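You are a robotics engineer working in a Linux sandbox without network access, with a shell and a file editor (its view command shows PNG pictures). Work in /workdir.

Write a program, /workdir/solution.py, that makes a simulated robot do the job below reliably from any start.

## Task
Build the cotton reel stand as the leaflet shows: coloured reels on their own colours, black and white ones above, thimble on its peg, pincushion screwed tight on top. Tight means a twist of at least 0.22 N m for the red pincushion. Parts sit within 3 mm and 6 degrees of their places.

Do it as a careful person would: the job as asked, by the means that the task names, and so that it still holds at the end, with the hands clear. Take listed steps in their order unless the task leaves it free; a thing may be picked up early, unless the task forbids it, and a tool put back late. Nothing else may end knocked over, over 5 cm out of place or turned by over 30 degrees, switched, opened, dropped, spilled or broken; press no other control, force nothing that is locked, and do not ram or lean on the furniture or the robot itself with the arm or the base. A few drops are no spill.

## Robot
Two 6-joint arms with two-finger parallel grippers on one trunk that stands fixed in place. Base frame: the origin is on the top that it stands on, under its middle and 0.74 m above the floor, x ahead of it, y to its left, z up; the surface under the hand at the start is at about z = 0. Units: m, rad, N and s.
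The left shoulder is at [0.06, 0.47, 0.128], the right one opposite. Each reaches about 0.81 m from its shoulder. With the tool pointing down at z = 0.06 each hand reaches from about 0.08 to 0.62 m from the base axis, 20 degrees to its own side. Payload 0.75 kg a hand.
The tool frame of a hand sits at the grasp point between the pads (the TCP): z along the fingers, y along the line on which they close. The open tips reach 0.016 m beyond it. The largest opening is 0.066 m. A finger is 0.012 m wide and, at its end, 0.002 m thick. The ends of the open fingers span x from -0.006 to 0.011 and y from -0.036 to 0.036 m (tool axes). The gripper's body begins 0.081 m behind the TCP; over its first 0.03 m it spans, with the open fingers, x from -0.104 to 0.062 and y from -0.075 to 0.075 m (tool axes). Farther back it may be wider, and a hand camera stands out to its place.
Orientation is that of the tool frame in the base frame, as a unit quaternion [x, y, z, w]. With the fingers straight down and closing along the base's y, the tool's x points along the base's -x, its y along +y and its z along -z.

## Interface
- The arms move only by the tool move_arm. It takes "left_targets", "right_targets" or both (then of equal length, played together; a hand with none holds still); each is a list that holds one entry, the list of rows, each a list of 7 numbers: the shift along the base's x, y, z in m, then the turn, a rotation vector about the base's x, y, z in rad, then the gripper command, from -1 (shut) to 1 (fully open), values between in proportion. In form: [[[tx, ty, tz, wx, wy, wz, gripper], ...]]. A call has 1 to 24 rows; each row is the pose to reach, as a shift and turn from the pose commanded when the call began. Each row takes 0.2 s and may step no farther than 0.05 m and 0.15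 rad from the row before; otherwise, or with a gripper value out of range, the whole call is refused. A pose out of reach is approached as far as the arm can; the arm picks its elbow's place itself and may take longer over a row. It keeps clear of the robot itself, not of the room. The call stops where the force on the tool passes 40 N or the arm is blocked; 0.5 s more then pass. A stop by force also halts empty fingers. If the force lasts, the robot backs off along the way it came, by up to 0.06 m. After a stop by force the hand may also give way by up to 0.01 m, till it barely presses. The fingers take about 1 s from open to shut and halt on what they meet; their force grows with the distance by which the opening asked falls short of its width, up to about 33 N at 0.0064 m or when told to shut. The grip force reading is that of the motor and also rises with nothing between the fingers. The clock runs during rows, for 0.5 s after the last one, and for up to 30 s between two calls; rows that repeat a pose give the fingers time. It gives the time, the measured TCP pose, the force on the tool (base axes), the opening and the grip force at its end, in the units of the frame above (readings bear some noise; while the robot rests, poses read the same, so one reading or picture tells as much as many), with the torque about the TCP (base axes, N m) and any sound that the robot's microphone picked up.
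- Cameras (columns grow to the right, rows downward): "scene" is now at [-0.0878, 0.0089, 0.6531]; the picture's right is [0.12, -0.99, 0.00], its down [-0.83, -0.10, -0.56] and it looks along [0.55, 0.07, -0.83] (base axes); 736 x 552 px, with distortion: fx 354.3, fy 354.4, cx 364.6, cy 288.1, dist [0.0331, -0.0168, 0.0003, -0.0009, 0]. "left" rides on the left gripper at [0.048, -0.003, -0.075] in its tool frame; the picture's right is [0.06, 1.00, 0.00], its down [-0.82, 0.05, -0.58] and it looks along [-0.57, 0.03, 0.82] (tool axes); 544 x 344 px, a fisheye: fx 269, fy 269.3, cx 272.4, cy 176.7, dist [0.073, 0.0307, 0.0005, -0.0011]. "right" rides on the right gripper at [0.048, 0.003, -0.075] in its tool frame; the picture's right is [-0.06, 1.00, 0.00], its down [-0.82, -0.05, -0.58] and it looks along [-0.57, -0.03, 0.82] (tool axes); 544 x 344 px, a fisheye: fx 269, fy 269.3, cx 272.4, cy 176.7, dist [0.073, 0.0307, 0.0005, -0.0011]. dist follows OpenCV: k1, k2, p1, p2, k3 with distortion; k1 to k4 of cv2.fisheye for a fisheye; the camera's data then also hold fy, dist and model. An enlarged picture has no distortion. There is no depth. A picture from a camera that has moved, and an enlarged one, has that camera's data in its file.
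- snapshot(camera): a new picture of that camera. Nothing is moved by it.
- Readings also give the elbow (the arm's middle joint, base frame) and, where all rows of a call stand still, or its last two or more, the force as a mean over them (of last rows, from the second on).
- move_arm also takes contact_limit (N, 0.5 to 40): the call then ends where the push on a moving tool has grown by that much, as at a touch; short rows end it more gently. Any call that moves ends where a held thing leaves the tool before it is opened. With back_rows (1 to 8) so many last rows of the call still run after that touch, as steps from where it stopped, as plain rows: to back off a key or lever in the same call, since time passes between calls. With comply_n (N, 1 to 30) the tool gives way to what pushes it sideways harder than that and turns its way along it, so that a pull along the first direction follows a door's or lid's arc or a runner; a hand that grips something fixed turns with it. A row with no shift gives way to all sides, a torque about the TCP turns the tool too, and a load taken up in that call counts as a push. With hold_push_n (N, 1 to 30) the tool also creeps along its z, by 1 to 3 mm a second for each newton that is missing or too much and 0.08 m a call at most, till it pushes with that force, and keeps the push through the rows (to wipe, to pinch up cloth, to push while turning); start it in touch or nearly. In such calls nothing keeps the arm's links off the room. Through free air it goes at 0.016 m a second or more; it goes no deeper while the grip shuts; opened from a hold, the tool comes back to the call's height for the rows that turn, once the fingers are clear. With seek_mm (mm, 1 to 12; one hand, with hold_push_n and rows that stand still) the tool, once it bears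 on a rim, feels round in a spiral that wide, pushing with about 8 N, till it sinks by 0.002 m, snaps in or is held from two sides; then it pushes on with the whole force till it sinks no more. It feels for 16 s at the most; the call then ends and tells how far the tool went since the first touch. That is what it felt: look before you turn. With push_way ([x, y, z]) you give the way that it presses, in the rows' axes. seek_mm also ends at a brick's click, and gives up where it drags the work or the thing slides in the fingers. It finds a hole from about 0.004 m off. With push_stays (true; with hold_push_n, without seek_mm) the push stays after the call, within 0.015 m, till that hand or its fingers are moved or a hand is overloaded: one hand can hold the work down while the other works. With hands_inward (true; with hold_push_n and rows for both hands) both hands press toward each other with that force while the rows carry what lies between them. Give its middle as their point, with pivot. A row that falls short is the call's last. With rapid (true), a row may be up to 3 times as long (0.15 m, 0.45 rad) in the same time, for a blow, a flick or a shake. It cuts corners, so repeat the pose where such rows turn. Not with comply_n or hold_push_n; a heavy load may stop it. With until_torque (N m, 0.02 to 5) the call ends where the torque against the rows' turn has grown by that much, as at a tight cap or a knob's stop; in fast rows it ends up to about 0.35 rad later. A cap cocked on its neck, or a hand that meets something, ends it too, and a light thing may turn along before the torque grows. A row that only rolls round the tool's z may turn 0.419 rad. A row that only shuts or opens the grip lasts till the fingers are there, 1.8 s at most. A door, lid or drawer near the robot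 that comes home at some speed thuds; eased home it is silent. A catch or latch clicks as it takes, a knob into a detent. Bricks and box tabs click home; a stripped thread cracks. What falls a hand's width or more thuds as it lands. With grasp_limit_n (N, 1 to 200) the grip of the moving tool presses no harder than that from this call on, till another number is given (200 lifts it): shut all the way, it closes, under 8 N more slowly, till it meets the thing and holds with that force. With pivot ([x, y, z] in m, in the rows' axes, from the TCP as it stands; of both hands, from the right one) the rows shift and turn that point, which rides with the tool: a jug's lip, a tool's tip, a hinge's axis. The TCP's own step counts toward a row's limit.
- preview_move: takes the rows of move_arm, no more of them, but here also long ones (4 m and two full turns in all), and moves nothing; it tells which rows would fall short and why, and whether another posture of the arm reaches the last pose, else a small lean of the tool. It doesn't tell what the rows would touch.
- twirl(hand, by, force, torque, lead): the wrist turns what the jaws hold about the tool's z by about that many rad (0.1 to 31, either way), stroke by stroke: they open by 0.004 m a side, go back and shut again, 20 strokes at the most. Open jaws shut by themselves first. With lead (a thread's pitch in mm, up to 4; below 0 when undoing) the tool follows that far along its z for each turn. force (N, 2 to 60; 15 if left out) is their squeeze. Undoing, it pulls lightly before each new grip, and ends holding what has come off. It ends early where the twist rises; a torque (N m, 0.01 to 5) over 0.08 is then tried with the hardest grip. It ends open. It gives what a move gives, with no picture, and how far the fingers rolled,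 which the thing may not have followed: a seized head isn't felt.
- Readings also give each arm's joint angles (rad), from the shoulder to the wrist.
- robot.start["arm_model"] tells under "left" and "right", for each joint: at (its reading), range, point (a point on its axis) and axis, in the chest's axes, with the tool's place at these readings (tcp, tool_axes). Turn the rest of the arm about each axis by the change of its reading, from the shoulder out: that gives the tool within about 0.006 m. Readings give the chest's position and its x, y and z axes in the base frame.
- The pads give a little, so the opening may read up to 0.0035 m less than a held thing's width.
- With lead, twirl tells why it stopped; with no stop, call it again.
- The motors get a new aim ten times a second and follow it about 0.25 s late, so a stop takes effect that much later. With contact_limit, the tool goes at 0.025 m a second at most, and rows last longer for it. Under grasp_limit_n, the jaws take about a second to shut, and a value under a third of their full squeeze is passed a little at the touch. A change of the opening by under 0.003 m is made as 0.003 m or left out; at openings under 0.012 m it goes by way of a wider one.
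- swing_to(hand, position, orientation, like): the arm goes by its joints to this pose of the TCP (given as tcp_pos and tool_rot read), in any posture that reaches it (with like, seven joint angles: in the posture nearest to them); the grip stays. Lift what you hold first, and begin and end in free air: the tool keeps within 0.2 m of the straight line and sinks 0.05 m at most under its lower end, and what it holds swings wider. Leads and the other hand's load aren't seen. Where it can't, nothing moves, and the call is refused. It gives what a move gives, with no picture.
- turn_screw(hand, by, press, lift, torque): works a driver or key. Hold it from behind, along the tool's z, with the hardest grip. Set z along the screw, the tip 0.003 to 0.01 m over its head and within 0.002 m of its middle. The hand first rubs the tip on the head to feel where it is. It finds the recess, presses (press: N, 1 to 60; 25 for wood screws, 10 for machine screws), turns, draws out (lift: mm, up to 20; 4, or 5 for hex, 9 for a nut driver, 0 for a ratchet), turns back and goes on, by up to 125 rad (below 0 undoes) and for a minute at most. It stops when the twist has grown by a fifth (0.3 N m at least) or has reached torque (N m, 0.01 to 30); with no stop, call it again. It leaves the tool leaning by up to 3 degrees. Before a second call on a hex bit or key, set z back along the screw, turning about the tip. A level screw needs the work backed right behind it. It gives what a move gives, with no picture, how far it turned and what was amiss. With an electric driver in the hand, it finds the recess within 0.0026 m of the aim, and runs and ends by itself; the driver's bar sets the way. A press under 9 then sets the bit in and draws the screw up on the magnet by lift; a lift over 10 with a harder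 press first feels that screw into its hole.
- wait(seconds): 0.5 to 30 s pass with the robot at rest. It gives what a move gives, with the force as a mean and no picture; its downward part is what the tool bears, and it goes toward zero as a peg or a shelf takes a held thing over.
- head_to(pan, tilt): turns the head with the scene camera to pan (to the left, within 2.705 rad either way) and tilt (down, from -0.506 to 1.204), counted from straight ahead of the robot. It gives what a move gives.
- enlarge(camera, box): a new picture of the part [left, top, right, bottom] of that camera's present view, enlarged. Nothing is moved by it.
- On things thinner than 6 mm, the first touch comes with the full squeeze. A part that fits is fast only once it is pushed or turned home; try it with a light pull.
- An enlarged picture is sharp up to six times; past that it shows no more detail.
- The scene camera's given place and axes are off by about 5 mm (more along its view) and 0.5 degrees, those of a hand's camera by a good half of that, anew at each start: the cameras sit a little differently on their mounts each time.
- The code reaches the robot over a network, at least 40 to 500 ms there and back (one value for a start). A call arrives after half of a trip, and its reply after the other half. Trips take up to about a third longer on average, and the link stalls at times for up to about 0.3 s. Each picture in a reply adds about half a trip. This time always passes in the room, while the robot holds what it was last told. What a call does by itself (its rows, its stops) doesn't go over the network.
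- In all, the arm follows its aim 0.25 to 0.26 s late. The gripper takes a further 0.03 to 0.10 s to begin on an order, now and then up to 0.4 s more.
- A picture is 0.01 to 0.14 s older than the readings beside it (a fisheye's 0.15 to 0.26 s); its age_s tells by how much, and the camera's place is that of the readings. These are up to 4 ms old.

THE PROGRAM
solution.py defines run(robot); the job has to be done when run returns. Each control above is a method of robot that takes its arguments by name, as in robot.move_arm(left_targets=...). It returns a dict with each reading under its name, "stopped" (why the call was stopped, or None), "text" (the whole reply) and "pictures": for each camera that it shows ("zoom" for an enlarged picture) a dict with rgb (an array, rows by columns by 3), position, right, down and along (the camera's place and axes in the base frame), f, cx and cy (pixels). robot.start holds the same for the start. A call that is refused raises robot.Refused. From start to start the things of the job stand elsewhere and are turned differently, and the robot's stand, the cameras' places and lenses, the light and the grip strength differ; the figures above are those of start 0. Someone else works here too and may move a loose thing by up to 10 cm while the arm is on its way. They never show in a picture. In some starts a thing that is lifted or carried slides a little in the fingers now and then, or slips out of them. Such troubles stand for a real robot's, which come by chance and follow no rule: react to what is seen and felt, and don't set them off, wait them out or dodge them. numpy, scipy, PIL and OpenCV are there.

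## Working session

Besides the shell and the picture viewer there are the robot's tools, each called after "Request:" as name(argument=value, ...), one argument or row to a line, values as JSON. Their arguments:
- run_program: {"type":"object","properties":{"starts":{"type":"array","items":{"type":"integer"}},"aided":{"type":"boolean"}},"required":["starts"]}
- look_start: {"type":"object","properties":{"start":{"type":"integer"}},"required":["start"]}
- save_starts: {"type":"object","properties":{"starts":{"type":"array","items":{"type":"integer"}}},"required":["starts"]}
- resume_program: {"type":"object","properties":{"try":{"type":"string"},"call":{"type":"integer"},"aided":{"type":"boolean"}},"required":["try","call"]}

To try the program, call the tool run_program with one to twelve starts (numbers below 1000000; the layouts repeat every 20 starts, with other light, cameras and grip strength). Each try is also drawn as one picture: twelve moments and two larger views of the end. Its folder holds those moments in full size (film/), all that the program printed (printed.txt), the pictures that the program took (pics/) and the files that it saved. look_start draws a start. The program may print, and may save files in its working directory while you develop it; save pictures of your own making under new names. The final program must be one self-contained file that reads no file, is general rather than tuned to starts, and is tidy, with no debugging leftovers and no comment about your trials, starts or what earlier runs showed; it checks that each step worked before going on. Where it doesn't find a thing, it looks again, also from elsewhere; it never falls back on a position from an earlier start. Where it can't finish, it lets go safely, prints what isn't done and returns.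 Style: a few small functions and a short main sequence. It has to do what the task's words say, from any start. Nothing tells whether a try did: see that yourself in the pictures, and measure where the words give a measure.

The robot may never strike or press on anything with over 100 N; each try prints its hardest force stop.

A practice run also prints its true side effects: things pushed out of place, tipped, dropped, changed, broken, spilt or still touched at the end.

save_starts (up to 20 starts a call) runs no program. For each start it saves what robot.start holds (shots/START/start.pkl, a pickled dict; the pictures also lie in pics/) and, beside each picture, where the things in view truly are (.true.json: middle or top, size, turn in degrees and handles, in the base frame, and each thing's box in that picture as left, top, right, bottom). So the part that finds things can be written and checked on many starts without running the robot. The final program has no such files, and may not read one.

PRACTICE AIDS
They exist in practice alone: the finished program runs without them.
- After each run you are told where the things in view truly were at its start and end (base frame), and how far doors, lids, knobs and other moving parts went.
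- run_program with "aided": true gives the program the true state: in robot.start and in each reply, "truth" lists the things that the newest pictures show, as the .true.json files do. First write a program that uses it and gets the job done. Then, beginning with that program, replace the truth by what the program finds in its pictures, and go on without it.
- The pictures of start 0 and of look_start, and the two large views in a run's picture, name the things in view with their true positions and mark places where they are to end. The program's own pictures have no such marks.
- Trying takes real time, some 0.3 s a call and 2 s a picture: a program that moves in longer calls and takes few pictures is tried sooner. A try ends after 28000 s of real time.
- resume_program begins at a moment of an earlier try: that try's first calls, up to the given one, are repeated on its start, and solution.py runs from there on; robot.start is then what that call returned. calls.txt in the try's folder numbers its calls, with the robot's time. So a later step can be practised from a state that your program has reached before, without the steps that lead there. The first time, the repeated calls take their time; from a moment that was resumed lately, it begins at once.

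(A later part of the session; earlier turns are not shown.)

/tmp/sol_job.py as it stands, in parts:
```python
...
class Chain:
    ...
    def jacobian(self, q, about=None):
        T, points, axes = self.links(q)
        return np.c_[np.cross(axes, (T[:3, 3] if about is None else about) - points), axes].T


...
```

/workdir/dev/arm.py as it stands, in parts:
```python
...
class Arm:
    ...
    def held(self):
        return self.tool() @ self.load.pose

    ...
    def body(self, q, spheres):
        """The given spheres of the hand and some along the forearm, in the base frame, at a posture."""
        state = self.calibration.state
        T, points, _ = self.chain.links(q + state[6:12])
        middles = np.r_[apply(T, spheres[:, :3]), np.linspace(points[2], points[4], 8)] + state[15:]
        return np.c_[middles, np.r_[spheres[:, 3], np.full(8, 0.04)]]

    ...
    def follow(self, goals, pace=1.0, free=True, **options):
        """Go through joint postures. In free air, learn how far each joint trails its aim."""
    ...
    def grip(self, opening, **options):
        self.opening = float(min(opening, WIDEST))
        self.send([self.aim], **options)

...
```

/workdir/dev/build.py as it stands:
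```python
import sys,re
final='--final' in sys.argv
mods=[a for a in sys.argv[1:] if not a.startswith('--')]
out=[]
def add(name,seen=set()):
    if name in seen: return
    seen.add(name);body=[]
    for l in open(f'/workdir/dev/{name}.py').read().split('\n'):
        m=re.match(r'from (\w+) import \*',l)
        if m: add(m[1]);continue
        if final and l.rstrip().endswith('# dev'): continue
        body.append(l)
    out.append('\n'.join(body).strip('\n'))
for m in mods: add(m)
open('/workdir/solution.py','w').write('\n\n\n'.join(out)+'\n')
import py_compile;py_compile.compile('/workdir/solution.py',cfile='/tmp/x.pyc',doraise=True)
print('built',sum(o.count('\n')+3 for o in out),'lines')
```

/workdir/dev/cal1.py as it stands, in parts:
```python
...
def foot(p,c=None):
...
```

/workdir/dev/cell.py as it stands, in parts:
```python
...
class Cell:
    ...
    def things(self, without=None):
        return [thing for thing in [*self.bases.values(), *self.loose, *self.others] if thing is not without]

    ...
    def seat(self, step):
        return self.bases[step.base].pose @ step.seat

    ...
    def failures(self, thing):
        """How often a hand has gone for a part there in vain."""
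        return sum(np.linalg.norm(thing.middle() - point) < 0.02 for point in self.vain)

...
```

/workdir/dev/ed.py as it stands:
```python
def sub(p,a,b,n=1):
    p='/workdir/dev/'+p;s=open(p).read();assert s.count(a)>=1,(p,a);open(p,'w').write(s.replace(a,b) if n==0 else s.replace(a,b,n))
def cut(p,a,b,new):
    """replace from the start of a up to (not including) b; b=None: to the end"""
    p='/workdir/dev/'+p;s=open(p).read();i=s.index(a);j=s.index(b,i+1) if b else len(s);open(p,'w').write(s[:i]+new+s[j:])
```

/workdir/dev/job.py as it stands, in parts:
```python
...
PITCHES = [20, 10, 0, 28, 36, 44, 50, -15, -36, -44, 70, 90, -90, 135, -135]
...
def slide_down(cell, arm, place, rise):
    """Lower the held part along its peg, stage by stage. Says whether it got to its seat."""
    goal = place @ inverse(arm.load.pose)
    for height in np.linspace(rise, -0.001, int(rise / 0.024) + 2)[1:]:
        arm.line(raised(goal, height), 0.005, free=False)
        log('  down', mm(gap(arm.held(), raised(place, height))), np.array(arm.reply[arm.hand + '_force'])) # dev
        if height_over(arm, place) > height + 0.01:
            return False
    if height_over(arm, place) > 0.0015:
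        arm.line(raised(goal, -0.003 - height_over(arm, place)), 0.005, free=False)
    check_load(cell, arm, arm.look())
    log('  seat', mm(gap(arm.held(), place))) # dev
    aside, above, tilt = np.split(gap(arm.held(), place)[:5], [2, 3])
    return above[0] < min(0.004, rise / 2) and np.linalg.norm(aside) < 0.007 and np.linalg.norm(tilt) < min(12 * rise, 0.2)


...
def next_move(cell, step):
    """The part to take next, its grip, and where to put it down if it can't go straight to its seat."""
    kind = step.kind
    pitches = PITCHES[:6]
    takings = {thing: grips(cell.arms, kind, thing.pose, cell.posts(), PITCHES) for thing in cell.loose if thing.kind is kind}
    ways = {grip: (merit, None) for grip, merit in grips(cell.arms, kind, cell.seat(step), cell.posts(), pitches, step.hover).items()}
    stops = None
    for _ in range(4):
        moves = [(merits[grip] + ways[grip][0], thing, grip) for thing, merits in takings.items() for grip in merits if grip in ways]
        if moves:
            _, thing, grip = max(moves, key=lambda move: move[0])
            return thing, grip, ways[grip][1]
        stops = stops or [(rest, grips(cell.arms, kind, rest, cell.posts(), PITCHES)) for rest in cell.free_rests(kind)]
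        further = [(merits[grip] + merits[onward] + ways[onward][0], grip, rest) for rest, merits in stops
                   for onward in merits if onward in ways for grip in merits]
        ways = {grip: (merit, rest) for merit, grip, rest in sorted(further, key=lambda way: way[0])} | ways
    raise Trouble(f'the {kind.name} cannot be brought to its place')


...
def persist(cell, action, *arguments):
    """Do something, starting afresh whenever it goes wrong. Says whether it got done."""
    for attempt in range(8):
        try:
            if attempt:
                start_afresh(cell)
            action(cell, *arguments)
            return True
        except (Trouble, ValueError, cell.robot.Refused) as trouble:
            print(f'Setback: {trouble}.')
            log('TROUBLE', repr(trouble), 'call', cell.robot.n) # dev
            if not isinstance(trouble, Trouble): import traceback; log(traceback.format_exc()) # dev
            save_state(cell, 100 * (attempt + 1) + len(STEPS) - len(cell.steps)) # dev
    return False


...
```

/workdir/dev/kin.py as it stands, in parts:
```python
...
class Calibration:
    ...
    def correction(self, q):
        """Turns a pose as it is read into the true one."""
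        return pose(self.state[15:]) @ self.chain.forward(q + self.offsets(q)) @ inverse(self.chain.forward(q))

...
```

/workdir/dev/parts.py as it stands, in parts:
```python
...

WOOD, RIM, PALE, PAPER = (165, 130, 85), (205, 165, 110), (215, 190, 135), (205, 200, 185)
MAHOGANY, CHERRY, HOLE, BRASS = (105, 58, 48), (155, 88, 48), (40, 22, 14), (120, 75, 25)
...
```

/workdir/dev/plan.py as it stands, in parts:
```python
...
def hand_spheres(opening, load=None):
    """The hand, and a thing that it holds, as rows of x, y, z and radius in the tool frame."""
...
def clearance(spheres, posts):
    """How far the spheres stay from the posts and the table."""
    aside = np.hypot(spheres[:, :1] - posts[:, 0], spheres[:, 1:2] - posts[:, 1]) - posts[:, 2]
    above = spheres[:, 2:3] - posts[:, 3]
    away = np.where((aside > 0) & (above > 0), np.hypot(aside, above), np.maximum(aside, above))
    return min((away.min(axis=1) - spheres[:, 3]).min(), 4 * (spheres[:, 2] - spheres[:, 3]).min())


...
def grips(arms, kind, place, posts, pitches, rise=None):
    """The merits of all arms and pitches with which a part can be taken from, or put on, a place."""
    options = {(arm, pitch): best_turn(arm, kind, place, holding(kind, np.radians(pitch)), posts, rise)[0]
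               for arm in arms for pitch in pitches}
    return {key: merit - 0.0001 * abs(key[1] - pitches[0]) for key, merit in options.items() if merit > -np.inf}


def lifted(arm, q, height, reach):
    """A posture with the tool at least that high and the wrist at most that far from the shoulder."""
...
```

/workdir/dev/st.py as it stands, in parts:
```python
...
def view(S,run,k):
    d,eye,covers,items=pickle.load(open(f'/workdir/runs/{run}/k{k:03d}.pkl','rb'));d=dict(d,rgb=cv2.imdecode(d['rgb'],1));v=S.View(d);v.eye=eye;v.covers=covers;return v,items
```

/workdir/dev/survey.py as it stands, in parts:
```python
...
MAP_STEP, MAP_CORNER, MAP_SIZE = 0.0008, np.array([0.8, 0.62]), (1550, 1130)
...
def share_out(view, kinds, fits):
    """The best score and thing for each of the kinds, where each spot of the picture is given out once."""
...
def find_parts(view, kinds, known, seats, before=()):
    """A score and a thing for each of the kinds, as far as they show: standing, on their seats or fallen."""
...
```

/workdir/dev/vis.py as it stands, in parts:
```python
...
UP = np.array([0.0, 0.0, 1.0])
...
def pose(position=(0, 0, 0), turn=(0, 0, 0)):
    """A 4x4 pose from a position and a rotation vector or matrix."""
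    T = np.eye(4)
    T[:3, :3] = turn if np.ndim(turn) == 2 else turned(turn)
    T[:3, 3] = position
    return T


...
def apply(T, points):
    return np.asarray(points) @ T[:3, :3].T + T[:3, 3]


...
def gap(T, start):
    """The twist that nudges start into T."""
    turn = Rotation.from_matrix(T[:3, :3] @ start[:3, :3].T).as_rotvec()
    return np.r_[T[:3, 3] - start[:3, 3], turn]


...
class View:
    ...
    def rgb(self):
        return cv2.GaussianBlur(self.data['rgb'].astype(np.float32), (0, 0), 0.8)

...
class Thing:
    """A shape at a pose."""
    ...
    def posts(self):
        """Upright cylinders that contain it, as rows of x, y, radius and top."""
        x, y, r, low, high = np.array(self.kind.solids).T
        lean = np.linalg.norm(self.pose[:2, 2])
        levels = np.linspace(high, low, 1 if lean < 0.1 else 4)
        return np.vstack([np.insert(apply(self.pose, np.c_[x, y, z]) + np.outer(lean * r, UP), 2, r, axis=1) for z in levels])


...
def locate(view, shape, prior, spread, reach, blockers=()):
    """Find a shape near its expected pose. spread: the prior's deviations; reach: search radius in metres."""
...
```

```bash
cd /workdir && grep -c -E 'Setback|Not done|TROUBLE' /tmp/m1.txt /tmp/m2.txt; python3 dev/build.py job --final && sed -n 1,60p solution.py && cat dev/kin.py dev/survey.py | grep -v '# dev$'
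```

```text
/tmp/m1.txt:0
/tmp/m2.txt:0
built 1605 lines
import contextlib
import copy
import itertools
from functools import cached_property

import cv2
import numpy as np
from scipy.optimize import linear_sum_assignment
from scipy.spatial.transform import Rotation

UP = np.array([0.0, 0.0, 1.0])


# ---------------------------------------------------------------- poses

def turned(vector):
    return cv2.Rodrigues(np.array(vector, float))[0]


def pose(position=(0, 0, 0), turn=(0, 0, 0)):
    """A 4x4 pose from a position and a rotation vector or matrix."""
    T = np.eye(4)
    T[:3, :3] = turn if np.ndim(turn) == 2 else turned(turn)
    T[:3, 3] = position
    return T


def inverse(T):
    return pose(-T[:3, :3].T @ T[:3, 3], T[:3, :3].T)


def apply(T, points):
    return np.asarray(points) @ T[:3, :3].T + T[:3, 3]


def nudged(T, twist):
    """T shifted by twist[:3] and turned about its own origin by twist[3:]."""
    return pose(T[:3, 3] + twist[:3], turned(twist[3:]) @ T[:3, :3])


def gap(T, start):
    """The twist that nudges start into T."""
    turn = Rotation.from_matrix(T[:3, :3] @ start[:3, :3].T).as_rotvec()
    return np.r_[T[:3, 3] - start[:3, 3], turn]


def raised(T, height):
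    return pose(UP * height) @ T


def flat(T, height=None):
    """The nearest upright pose."""
    yaw = np.arctan2(T[1, 0] - T[0, 1], T[0, 0] + T[1, 1])
    return pose([*T[:2, 3], T[2, 3] if height is None else height], UP * yaw)


def unit(v):
    return v / (np.linalg.norm(v, axis=-1, keepdims=True) + 1e-12)


from vis import *


# ---------------------------------------------------------------- kinematics

JOINTS = [0, 1, 3, 4, 5, 6]


def cross_matrix(v):
    return np.array([[0, -v[2], v[1]], [v[2], 0, -v[0]], [-v[1], v[0], 0]])


class Chain:
    """An arm's kinematics, from the robot's own model."""

    def __init__(self, start, hand):
        model, chest = start['arm_model'][hand], np.array(start['chest position'])
        self.home = np.array(model['at'])[JOINTS]
        self.limits = np.array(model['range'])[JOINTS]
        self.points = np.array(model['point'])[JOINTS] + chest
        self.axes = unit(np.array(model['axis'])[JOINTS])
        self.tool = pose(model['tcp'] + chest, Rotation.from_matrix(np.transpose(model['tool_axes'])).as_matrix())
        upright, (_, self.shoulder, elbow, _, wrist, _), axes = self.links(np.zeros(6))
        self.lengths = np.linalg.norm([elbow - self.shoulder, wrist - elbow, upright[:3, 3] - wrist], axis=1)
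        self.crook, self.sense = np.arctan2(*(elbow - self.shoulder)[::2]), np.sign(axes[0, 2])

    def links(self, q):
        """The tool's pose, and each joint's place and axis."""
        R, shift, points, axes = np.eye(3), np.zeros(3), np.zeros((6, 3)), np.zeros((6, 3))
        for j, angle in enumerate(q - self.home):
            points[j], axes[j] = R @ self.points[j] + shift, R @ self.axes[j]
            R = R @ turned(self.axes[j] * angle)
            shift = points[j] - R @ self.points[j]
        return pose(shift, R) @ self.tool, points, axes

    def forward(self, q):
        return self.links(q)[0]

    def solve(self, T):
        """The joint angles, elbow up, that bring the tool to pose T or else nearest to it."""
        upper, fore, hand = self.lengths
        x, y, z = T[:3, 3] - hand * T[:3, 2] - self.shoulder
        bend = np.arccos(np.clip((x * x + y * y + z * z - upper ** 2 - fore ** 2) / (2 * upper * fore), -1, 1))
        lean = np.arctan2(np.hypot(x, y), z) - np.arctan2(fore * np.sin(bend), upper + fore * np.cos(bend))
        waist = np.arctan2(y, x)
        M = (turned(UP * waist) @ turned([0, lean + bend, 0])).T @ T[:3, :3]
        waist, roll, spin = self.sense * np.array([waist, np.arctan2(M[1, 2], M[0, 2]), np.arctan2(M[2, 1], -M[2, 0])])
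        return np.array([waist, lean - self.crook, bend + self.crook, roll, np.arccos(np.clip(M[2, 2], -1, 1)), spin])

    def jacobian(self, q, about=None):
        T, points, axes = self.links(q)
        return np.c_[np.cross(axes, (T[:3, 3] if about is None else about) - points), axes].T


class Calibration:
    """Kalman filter for the errors of a camera's mount and of the arm that carries it, if any."""

    def __init__(self, chain=None):
        self.chain = chain
        mount, joints, sag, base = [0.003] * 3 + [0.007] * 3, [0.02] * 3 + [0.05] * 3, [0.02] * 3, [0.008, 0.008, 0.001]
        self.cover = np.diag(np.square(mount + joints + sag + base if chain else [0.006] * 3 + [0.01] * 3))
        self.state = np.zeros(len(self.cover))

    def sag_terms(self, q):
        """How the hand's weight bends the shoulder, elbow and wrist."""
        T = self.chain.forward(q)
        return np.diag(self.chain.jacobian(q, apply(T, [0, 0, -0.15]))[2])[:, [1, 2, 4]]

    def offsets(self, q):
        return self.state[6:12] + self.sag_terms(q) @ self.state[12:15]

    def correction(self, q):
        """Turns a pose as it is read into the true one."""
        return pose(self.state[15:]) @ self.chain.forward(q + self.offsets(q)) @ inverse(self.chain.forward(q))

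    def eye(self, view):
        eye = view.read @ pose(self.state[:3], self.state[3:6])
        return self.correction(view.joints) @ eye if self.chain else eye

    def slopes(self, view, about):
        R, none = view.eye[:3, :3], np.zeros((3, 3))
        mount = np.block([[R, cross_matrix(view.eye[:3, 3] - about) @ R], [none, R]])
        if not self.chain:
            return mount
        J = self.chain.jacobian(view.joints + self.offsets(view.joints), about)
        return np.c_[mount, J, J @ self.sag_terms(view.joints), np.eye(6, 3)]

    def noise(self, view, about):
        lever = np.block([[np.eye(3), cross_matrix(view.eye[:3, 3] - about)], [np.zeros((3, 3)), np.eye(3)]])
        return lever @ np.diag(np.square([0.0003] * 3 + [0.001] * 3)) @ lever.T

    def update(self, view, seen, known, information):
        """Take in that a thing known to be at one pose was seen at another."""
        found, before, about = known @ inverse(seen) @ view.eye, self.state, known[:3, 3]
        noise = np.linalg.inv(information + 1e-2 * np.eye(6)) + self.noise(view, about)
        for _ in range(3):
            H = self.slopes(view, about)
            gain = self.cover @ H.T @ np.linalg.inv(H @ self.cover @ H.T + noise)
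            miss = gap(found @ inverse(view.eye) @ known, known)
            self.state = before + gain @ (miss + H @ (self.state - before))
            view.eye = self.eye(view)
        self.cover = self.cover - gain @ H @ self.cover
from parts import *
from devlog import *


# ---------------------------------------------------------------- the table from above

MAP_STEP, MAP_CORNER, MAP_SIZE = 0.0008, np.array([0.8, 0.62]), (1550, 1130)


class Overview(View):
    """Views from one place, merged into the picture that a camera there would take looking straight down."""

    def __init__(self, views):
        place, rgb = views[0].eye[:3, 3], np.zeros(MAP_SIZE[::-1] + (3,), np.uint8)
        rows, columns = np.mgrid[5:MAP_SIZE[1]:10, 5:MAP_SIZE[0]:10] * MAP_STEP
        for view in views:
            pixels = view.pixels(np.dstack([MAP_CORNER[0] - rows, MAP_CORNER[1] - columns, 0 * rows])).astype(np.float32)
            shown = cv2.resize(view.shows(pixels).astype(np.float32), MAP_SIZE) > 0.999
            rgb[shown] = cv2.remap(np.asarray(view.data['rgb']), cv2.resize(pixels, MAP_SIZE), None, cv2.INTER_LINEAR)[shown]
        near = rgb[400:900:5, 300:1250:5]
        rgb[~rgb.any(axis=2)] = table = np.median(near[near.any(axis=2)], axis=0)
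        cy, cx = (MAP_CORNER - place[:2]) / MAP_STEP
        super().__init__(dict(position=place, right=[0, -1, 0], down=[-1, 0, 0], along=[0, 0, -1],
                              f=place[2] / MAP_STEP, cx=cx, cy=cy, rgb=rgb))
        gain = WOOD / table
        self.rgb *= gain
        self.tones, self.ceiling = tone(self.rgb), 255 * gain

    @cached_property
    def grain(self):
        """The direction of the edge at each pixel, as the cosine and sine of twice its angle."""
        xx = yy = xy = 0
        for layer in range(3):
            gx, gy = (cv2.Sobel(self.tones[..., layer], cv2.CV_32F, *order, scale=1 / 4) for order in ((1, 0), (0, 1)))
            xx, yy, xy = xx + gx * gx, yy + gy * gy, xy + gx * gy
        return np.array([xx - yy, 2 * xy]) / (xx + yy + 0.06 ** 2)

    def point(self, pixels, height=0.0):
        """Where the rays through these pixels meet a level plane."""
        d, eye = self.data, self.eye[:3, 3]
        rays = np.insert((np.asarray(pixels) + 0.5 - [d['cx'], d['cy']]) / d['f'], 2, 1, axis=-1) @ self.eye[:3, :3].T
        return eye + rays * (height - eye[2]) / rays[..., 2:]

    def in_pixels(self, length, height):
        return length * self.data['f'] / (self.eye[2, 3] - height)

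    def circles(self, radius, height, count=40):
        """The middles of the clearest level circles of this size."""
        r = self.in_pixels(radius, height)
        y, x = np.mgrid[-int(r + 5):int(r + 6), -int(r + 5):int(r + 6)]
        ring, angle = np.exp(-0.5 * (np.hypot(x, y) - r) ** 2), 2 * np.arctan2(y, x)
        strength = sum(cv2.filter2D(grain, -1, ring * wave(angle)) for grain, wave in zip(self.grain, (np.cos, np.sin)))
        return self.point(strongest(strength, count), height)

    def patches(self, colour, before, count=40):
        """The pixels of small patches that show neither the table nor the tones they had before, the likest to a colour first."""
        new = np.min([np.linalg.norm(self.tones - other, axis=2) for other in (tone(WOOD), *before)], axis=0)
        weight = np.minimum(new, 0.3) * (0.3 + np.exp(-np.sum((self.tones - tone(colour)) ** 2, axis=2) / 0.3))
        return strongest(cv2.GaussianBlur(weight, (0, 0), 9) - 0.7 * cv2.GaussianBlur(weight, (0, 0), 27), count)


def strongest(picture, count):
    peaks = np.argwhere(picture == cv2.dilate(picture, np.ones((15, 15))))
    return peaks[np.argsort(-picture[tuple(peaks.T)])[:count], ::-1]


def colour_miss(view, kind, T):
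    """How far the colour that shows at pose T is from the kind's own, in any likely light; 1 is still usual."""
    standing = T[2, 2] > 0.9
    patch = kind.patch if standing else np.outer(np.linspace(0.35, 0.65, 9) * kind.height, UP)
    seen = np.median(view.colours(view.pixels(apply(T, patch))), axis=0)
    light, glare = np.mgrid[0.7 if standing else 0.5:1.45:0.1, 0:50:10].reshape(2, -1, 1)
    expected = np.minimum(light * kind.colour + glare - 8, view.ceiling)
    unusual = 0.3 * abs(light - 1) + glare / 600
    return np.linalg.norm(np.c_[tone(expected) - tone(seen), unusual], axis=1).min() / kind.colour_spread


def find_foot(view, shape):
    """The foot with whatever is on it, by its ring of colours."""
    small = cv2.resize(view.tones, None, fx=0.25, fy=0.25, interpolation=cv2.INTER_AREA)
    likes = {colour: cv2.GaussianBlur(np.exp(-np.sum((small - tone(THREADS[colour])) ** 2, axis=2) / 0.15), (0, 0), 3)
             for colour in SPOTS}
    best, guess, scale = -1, None, view.in_pixels(0.25, FOOT_TOP)
    for angle in np.radians(np.arange(0, 360, 6)):
        total = sum(np.roll(likes[colour], np.round(scale * turned(UP * angle)[:2, :2] @ at).astype(int), (0, 1))
                    for colour, at in SPOTS.items())
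        _, peak, _, pixel = cv2.minMaxLoc(total)
        if peak > best:
            best, guess = peak, pose(view.point(np.multiply(pixel, 4) + 1.5, FOOT_TOP) * [1, 1, 0], UP * angle)
    return locate(view, shape, guess, [0.02, 0.02, 0.01, 0.02, 0.02, 0.08], 0.03)


def find_leaflet(view):
    """The leaflet, by the near corners of a large patch of paper."""
    paper = ((view.rgb[..., 2] > 0.75 * view.rgb[..., 0]) & (view.rgb.min(axis=2) > 100)).astype(np.uint8)
    paper = cv2.morphologyEx(paper, cv2.MORPH_CLOSE, np.ones((9, 9)))
    cv2.fillPoly(paper, cv2.findContours(paper, cv2.RETR_EXTERNAL, cv2.CHAIN_APPROX_SIMPLE)[0], 1)
    paper = cv2.morphologyEx(paper, cv2.MORPH_OPEN, np.ones((55, 55)))
    fits = []
    for outline in cv2.findContours(paper, cv2.RETR_EXTERNAL, cv2.CHAIN_APPROX_SIMPLE)[0]:
        points = view.point(outline[:, 0])
        left, right = (points[np.argmax(points @ [-1, side, 0])] for side in (1, -1))
        guess = pose((left + right) / 2, UP * np.arctan2(right[0] - left[0], left[1] - right[1]))
        fits.append(locate(view, LEAFLET, guess, [0.02, 0.02, 0.002, 0.005, 0.005, 0.08], 0.04))
    T, score, _ = max(fits, key=lambda fit: fit[1], default=(None, 0, None))
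    return [Thing(LEAFLET, T)] if score > 0.25 else []


def upright_fits(view, kind, middles, known):
    """Scores and poses of the kind standing under each of these circles."""
    weight = np.diag(1 / np.square([0.005, 0.005, 0.001, 0.003, 0.003, 0.2]))
    for middle in middles:
        miss = colour_miss(view, kind, pose(middle * [1, 1, 0]))
        if miss < 2 and not any(other.hides(middle[None], view)[0] for other in known):
            for yaw in np.radians(range(0, 90, 15 if kind.square else 90)):
                guess = pose(middle * [1, 1, 0], UP * yaw)
                T, score, _ = refine(view, kind, guess, guess, weight, known, (3, 2, 1.5, 1.5, 1.5))
                yield score * np.exp(-0.3 * miss ** 2), T


def fallen_fits(view, kind, pixels, known):
    """Scores and poses of the kind resting on the table or the stand, at the first pixels that nothing known fills."""
    floors = [(thing.pose[:2, 3], thing.kind.radius, thing.pose[2, 3] + thing.kind.floor) for thing in known if thing.kind.floor]
    spots = []
    for pixel in pixels:
        floor = max([0] + [top for at, r, top in floors if np.linalg.norm(view.point(pixel, top + 0.012)[:2] - at) < r])
        if not any(thing.hides(view.point(pixel, floor + 0.005)[None], view)[0] for thing in known):
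            spots.append((pixel, floor))
    for pixel, floor in spots[:6]:
        lift, lean = (0.003, 0.1) if floor else (0.001, 0.02)
        for rest in kind.rests:
            middle = apply(rest, UP * kind.height / 2)[2]
            for yaw in np.radians(range(0, 90 if kind.square else 1 if rest[2, 2] > 0.9 else 180 if kind.flips else 360, 20)):
                guess = pose(view.point(pixel, floor + middle) - UP * middle, UP * yaw) @ rest
                T, score, _ = locate(view, kind, guess, [0.01, 0.01, lift, lean, lean, 0.2], 0.012, known)
                yield score * np.exp(-0.2 * colour_miss(view, kind, T) ** 2), T


def share_out(view, kinds, fits):
    """The best score and thing for each of the kinds, where each spot of the picture is given out once."""
    spots, scores, poses = [], np.zeros((len(kinds), 2000)), {}
    for row, kind in enumerate(kinds):
        for score, T in fits[kind]:
            if score > 0.2:
                spots.append(view.pixels(apply(T, UP * kind.height / 2)))
                column = np.argmax(np.linalg.norm(np.array(spots) - spots[-1], axis=1) < 20) % 2000
                if score > scores[row, column]:
                    scores[row, column], poses[row, column] = score, T
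    return [(scores[pair], Thing(kinds[pair[0]], poses[pair])) for pair in zip(*linear_sum_assignment(-scores)) if pair in poses]


def find_parts(view, kinds, known, seats, before=()):
    """A score and a thing for each of the kinds, as far as they show: standing, on their seats or fallen."""
    circles = {face: view.circles(*face) for face in {kind.face for kind in kinds}}
    fits = {kind: list(upright_fits(view, kind, circles[kind.face], known)) for kind in set(kinds)}
    for seat in seats:
        T, score, _ = locate(view, seat.kind, seat.pose, [0.001, 0.001, 0.001, 0.01, 0.01, 0.04], 0.003, known)
        if score > 0.3:
            fits[seat.kind].append((score, T))
    sure = [thing for score, thing in share_out(view, kinds, fits) if score > 0.4]
    for kind in fits:
        if kinds.count(kind) > sum(thing.kind is kind for thing in sure):
            fits[kind] += fallen_fits(view, kind, view.patches(kind.colour, before), known + sure)
    found = share_out(view, kinds, fits)
    return found
```

```bash
cd /workdir && python3 dev/build.py job --final >/dev/null; python3 -m pyflakes solution.py 2>&1 | head; awk 'length>130' solution.py | wc -l; awk 'length>120' solution.py | wc -l; grep -nE 'log\(|keep\(|save_state|pickle|open\(|# dev|truth' solution.py | head; python3 - <<'E'
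import ast,re,collections
src=open('/workdir/solution.py').read();t=ast.parse(src)
names=collections.Counter(re.findall(r'\w+',src))
for n in ast.walk(t):
    if isinstance(n,(ast.FunctionDef,ast.ClassDef)) and names[n.name]<2: print('unused',n.name)
    if isinstance(n,ast.Name) and isinstance(n.ctx,ast.Store) and names[n.id]<2: print('unused var',n.id)
    if isinstance(n,ast.Attribute) and isinstance(n.ctx,ast.Store) and names[n.attr]<2: print('unused attr',n.attr)
fs=[(n.end_lineno-n.lineno+1,n.name) for n in ast.walk(t) if isinstance(n,ast.FunctionDef)]
print(len(fs),sorted(fs)[-8:],len(src.split('\n')),len(re.findall(r'\n{4,}',src)))
E
```

```text
python3.13: No module named pyflakes
6
29
105:    level = np.log(np.asarray(rgb, np.float32) + 12)
unused run
unused var PALE
159 [(18, 'best_turn'), (18, 'watch_stand'), (19, 'refine'), (21, 'fit_part'), (21, 'put_on'), (22, 'screw_down'), (23, 'follow'), (34, 'route')] 1604 1
```

```bash
cd /workdir/dev && cp -r /workdir/dev /tmp/dev_backup_030 && grep -n 'Calibration(' *.py | grep -v '^cal\|^t_\|^x_' | cut -c1-120; python3 - <<'E'
from ed import *
s=open('vis.py').read()
open('vis.py','w').write('''"""Builds the cotton reel stand.

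Everything is found by fitting its outline to pictures. The head's camera maps the table, and each arm is calibrated
against the stand's foot. Part by part, a hand then picks, lines up with the peg as its own camera sees it, lowers and
checks. Last, the pincushion is turned down in strokes till the wrist feels it tight. Units: m, rad, N.
"""
'''+s)
sub('parts.py',"WOOD, RIM, PALE, PAPER = (165, 130, 85), (205, 165, 110), (215, 190, 135), (205, 200, 185)","WOOD, RIM, PAPER = (165, 130, 85), (205, 165, 110), (205, 200, 185)")
sub('kin.py',"of a camera's mount and of the arm that carries it, if any.","of a hand camera's mount and of the arm that carries it.")
sub('kin.py',"chain=None","chain")
sub('kin.py',"mount + joints + sag + base if chain else [0.006] * 3 + [0.01] * 3","mount + joints + sag + base")
sub('kin.py',"""        eye = view.read @ pose(self.state[:3], self.state[3:6])
        return self.correction(view.joints) @ eye if self.chain else eye
""","""        return self.correction(view.joints) @ view.read @ pose(self.state[:3], self.state[3:6])
""")
sub('kin.py',"""        if not self.chain:
            return mount
""","")
sub('job.py',"except (Trouble, ValueError, cell.robot.Refused) as trouble:","except Exception as trouble:")
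sub('build.py',"open('/workdir/solution.py','w').write('\\n\\n\\n'.join(out)+'\\n')","open('/workdir/solution.py','w').write('\\n\\n\\n'.join(o for o in out if o)+'\\n')")
E
tail -5 survey.py | cut -c1-220; cd ..; python3 dev/build.py job --final; awk 'length>124 {print FILENAME": "FNR": "$0}' dev/{vis,kin,parts,survey,arm,plan,cell,job}.py | grep -v '# dev$'
```

```text
arm.py:47:        self.calibration = Calibration(self.chain)
        if kinds.count(kind) > sum(thing.kind is kind for thing in sure):
            fits[kind] += fallen_fits(view, kind, view.patches(kind.colour, before), known + sure)
    found = share_out(view, kinds, fits)
    log('found', *['%s%s %.2f' % (t.kind.name[:3], '' if t.pose[2, 2] > .9 and t.pose[2, 3] < .01 else '(FALLEN %.0f)' % (1e3 * t.pose[2, 3]), s) for s, t in found]) # dev
    return found
built 1608 lines
dev/vis.py: 198:         return np.vstack([np.insert(apply(self.pose, np.c_[x, y, z]) + np.outer(lean * r, UP), 2, r, axis=1) for z in levels])
dev/survey.py: 19:             rgb[shown] = cv2.remap(np.asarray(view.data['rgb']), cv2.resize(pixels, MAP_SIZE), None, cv2.INTER_LINEAR)[shown]
dev/survey.py: 56:         """The pixels of small patches that show neither the table nor the tones they had before, the likest to a colour first."""
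dev/survey.py: 123:     floors = [(thing.pose[:2, 3], thing.kind.radius, thing.pose[2, 3] + thing.kind.floor) for thing in known if thing.kind.floor]
dev/survey.py: 133:             for yaw in np.radians(range(0, 90 if kind.square else 1 if rest[2, 2] > 0.9 else 180 if kind.flips else 360, 20)):
dev/survey.py: 149:     return [(scores[pair], Thing(kinds[pair[0]], poses[pair])) for pair in zip(*linear_sum_assignment(-scores)) if pair in poses]
dev/arm.py: 9: KEEP_OFF_BASE = np.array([[0, 0.018, -0.065, 0.185], [0, -0.018, -0.065, 0.185], [-0.13, 0, -0.165, 0.135], [0, 0, 0, 0.145]])
dev/arm.py: 173:             self.follow([self.joints + share * (np.linalg.pinv(self.chain.jacobian(self.joints, now)[:2] * share, 0.1) @ miss)])
dev/plan.py: 106:     plain = [np.array([lifted(arm, q, height, limit) for q, limit in ((start, 0.585), ((start + goal) / 2, reach), (goal, 0.585))])
dev/plan.py: 110:         way = plain[turn] if turn < len(plain) else np.clip(best + chance.normal(0, 0.2, (3, 6)) * (chance.random((3, 6)) < 0.3), arm.low, arm.high)
dev/cell.py: 105:         hidden = [thing for thing in self.loose if any(base.hides(thing.middle()[None], view) for base in self.bases.values())]
dev/cell.py: 127:         return [(score - 0.1 * self.failures(thing), thing) for score, thing in find_parts(view, kinds, self.things(), seats, before)]
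dev/cell.py: 197:         room = (np.linalg.norm(grid[:, None] - posts[:, :2], axis=2) - posts[:, 2]).min(axis=1) - max(kind.radius, kind.height / 2)
dev/job.py: 15:     thing.pose, score, _ = locate(view, thing.kind, before, [0.005, 0.005, lift, 0.005, 0.005, spin], reach, cell.things(thing))
dev/job.py: 156:     arm.grip(next((w for w in openings if clearance(arm.body(arm.joints, hand_spheres(w)), cell.posts()) > 0.003), openings[-1]))
dev/job.py: 189:     takings = {thing: grips(cell.arms, kind, thing.pose, cell.posts(), PITCHES) for thing in cell.loose if thing.kind is kind}
dev/job.py: 190:     ways = {grip: (merit, None) for grip, merit in grips(cell.arms, kind, cell.seat(step), cell.posts(), pitches, step.hover).items()}
dev/job.py: 193:         moves = [(merits[grip] + ways[grip][0], thing, grip) for thing, merits in takings.items() for grip in merits if grip in ways]
```

```bash
cd /workdir/dev && python3 - <<'E'
from ed import *
sub('vis.py',"""        return np.vstack([np.insert(apply(self.pose, np.c_[x, y, z]) + np.outer(lean * r, UP), 2, r, axis=1) for z in levels])
""","""        tops = [apply(self.pose, np.c_[x, y, z]) + np.outer(lean * r, UP) for z in levels]
        return np.vstack([np.insert(top, 2, r, axis=1) for top in tops])
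""")
sub('survey.py',"""            rgb[shown] = cv2.remap(np.asarray(view.data['rgb']), cv2.resize(pixels, MAP_SIZE), None, cv2.INTER_LINEAR)[shown]
""","""            pixels = cv2.resize(pixels, MAP_SIZE)
            rgb[shown] = cv2.remap(np.asarray(view.data['rgb']), pixels, None, cv2.INTER_LINEAR)[shown]
""")
sub('survey.py',"The pixels of small patches that show neither the table nor the tones they had before, the likest to a colour first.","The pixels of small patches that are neither bare table nor as they were, the likest to a colour first.")
sub('survey.py',"""thing.pose[2, 3] + thing.kind.floor) for thing in known if thing.kind.floor]""","""thing.pose[2, 3] + thing.kind.floor)
              for thing in known if thing.kind.floor]""")
sub('survey.py',"""            for yaw in np.radians(range(0, 90 if kind.square else 1 if rest[2, 2] > 0.9 else 180 if kind.flips else 360, 20)):
""","""            period = 90 if kind.square else 1 if rest[2, 2] > 0.9 else 180 if kind.flips else 360
            for yaw in np.radians(range(0, period, 20)):
""")
sub('survey.py',"""    return [(scores[pair], Thing(kinds[pair[0]], poses[pair])) for pair in zip(*linear_sum_assignment(-scores)) if pair in poses]
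""","""    pairs = zip(*linear_sum_assignment(-scores))
    return [(scores[pair], Thing(kinds[pair[0]], poses[pair])) for pair in pairs if pair in poses]
""")
sub('survey.py',"    found = share_out(view, kinds, fits)\n","    found = share_out(view, kinds, fits) # dev\n")
sub('survey.py',"    return found","    return share_out(view, kinds, fits)")
sub('arm.py',"[0, -0.018, -0.065, 0.185], [-0.13,","[0, -0.018, -0.065, 0.185],\n                          [-0.13,")
sub('arm.py',"""            self.follow([self.joints + share * (np.linalg.pinv(self.chain.jacobian(self.joints, now)[:2] * share, 0.1) @ miss)])
""","""            slopes = self.chain.jacobian(self.joints, now)[:2] * share
            self.follow([self.joints + share * (np.linalg.pinv(slopes, 0.1) @ miss)])
""")
sub('plan.py',"""    plain = [np.array([lifted(arm, q, height, limit) for q, limit in ((start, 0.585), ((start + goal) / 2, reach), (goal, 0.585))])
""","""    middle = (start + goal) / 2
    plain = [np.array([lifted(arm, q, height, limit) for q, limit in ((start, 0.585), (middle, reach), (goal, 0.585))])
""")
sub('plan.py',"""        way = plain[turn] if turn < len(plain) else np.clip(best + chance.normal(0, 0.2, (3, 6)) * (chance.random((3, 6)) < 0.3), arm.low, arm.high)
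""","""        if turn < len(plain):
            way = plain[turn]
        else:
            way = np.clip(best + chance.normal(0, 0.2, (3, 6)) * (chance.random((3, 6)) < 0.3), arm.low, arm.high)
""")
sub('cell.py',"""        hidden = [thing for thing in self.loose if any(""","""        hidden = [thing for thing in self.loose
                  if any(""")
sub('cell.py',"""        return [(score - 0.1 * self.failures(thing), thing) for score, thing in find_parts(view, kinds, self.things(), seats, before)]
""","""        finds = find_parts(view, kinds, self.things(), seats, before)
        return [(score - 0.1 * self.failures(thing), thing) for score, thing in finds]
""")
sub('cell.py',""".min(axis=1) - max(kind.radius, kind.height / 2)
""",""".min(axis=1)
        room -= max(kind.radius, kind.height / 2)
""")
sub('job.py',"""    thing.pose, score, _ = locate(view, thing.kind, before, [0.005, 0.005, lift, 0.005, 0.005, spin], reach, cell.things(thing))
""","""    spread = [0.005, 0.005, lift, 0.005, 0.005, spin]
    thing.pose, score, _ = locate(view, thing.kind, before, spread, reach, cell.things(thing))
""")
sub('job.py',"""    arm.grip(next((w for w in openings if clearance(arm.body(arm.joints, hand_spheres(w)), cell.posts()) > 0.003), openings[-1]))
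""","""    roomy = (width for width in openings if clearance(arm.body(arm.joints, hand_spheres(width)), cell.posts()) > 0.003)
    arm.grip(next(roomy, openings[-1]))
""")
cut('job.py',"    kind = step.kind\n    pitches","        if moves:","""    kind, posts, stops = step.kind, cell.posts(), None
    takings = {thing: grips(cell.arms, kind, thing.pose, posts, PITCHES) for thing in cell.loose if thing.kind is kind}
    puttings = grips(cell.arms, kind, cell.seat(step), posts, PITCHES[:6], step.hover)
    ways = {grip: (merit, None) for grip, merit in puttings.items()}
    for _ in range(4):
        moves = [(merits[grip] + ways[grip][0], thing, grip)
                 for thing, merits in takings.items() for grip in merits if grip in ways]
""")
sub('job.py',"grips(cell.arms, kind, rest, cell.posts(), PITCHES))","grips(cell.arms, kind, rest, posts, PITCHES))")
sub('job.py',"""    aside, above, tilt = np.split(gap(arm.held(), place)[:5], [2, 3])
    return above[0] < min(0.004, rise / 2) and np.linalg.norm(aside) < 0.007 and np.linalg.norm(tilt) < min(12 * rise, 0.2)
""","""    x, y, z, *tilt, _ = gap(arm.held(), place)
    return z < min(0.004, rise / 2) and np.hypot(x, y) < 0.007 and np.hypot(*tilt) < min(12 * rise, 0.2)
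""")
E
sed -n '/^def next_move/,/^def fetch/p' job.py; cd ..; python3 dev/build.py job && python3 dev/mock.py 1 2>&1 | cut -c1-300
```

```text
def next_move(cell, step):
    """The part to take next, its grip, and where to put it down if it can't go straight to its seat."""
    kind, posts, stops = step.kind, cell.posts(), None
    takings = {thing: grips(cell.arms, kind, thing.pose, posts, PITCHES) for thing in cell.loose if thing.kind is kind}
    puttings = grips(cell.arms, kind, cell.seat(step), posts, PITCHES[:6], step.hover)
    ways = {grip: (merit, None) for grip, merit in puttings.items()}
    for _ in range(4):
        moves = [(merits[grip] + ways[grip][0], thing, grip)
                 for thing, merits in takings.items() for grip in merits if grip in ways]
        if moves:
            _, thing, grip = max(moves, key=lambda move: move[0])
            return thing, grip, ways[grip][1]
        stops = stops or [(rest, grips(cell.arms, kind, rest, posts, PITCHES)) for rest in cell.free_rests(kind)]
        further = [(merits[grip] + merits[onward] + ways[onward][0], grip, rest) for rest, merits in stops
                   for onward in merits if onward in ways for grip in merits]
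        ways = {grip: (merit, rest) for merit, grip, rest in sorted(further, key=lambda way: way[0])} | ways
    raise Trouble(f'the {kind.name} cannot be brought to its place')


def fetch(cell, step):
built 1729 lines
The stand is built and the pincushion is tight.
1 cpu 17 robot 766 calls 354 thi:l10 lon:l36 yel:r20 gre:r28 tea:r20 blu:r10 pur:l20 pin:l20 red:r20 [ route 28 1] ora:r20 tie:r10 sho:r20 bla:r20 [ route 25 0.9279282318270018] [ route 24 1] whi:l20 bla:l20 whi:r20 was:l20 pin:r20 [screw right 0.0 2.5300000000000002 2.5300000000000002]
```

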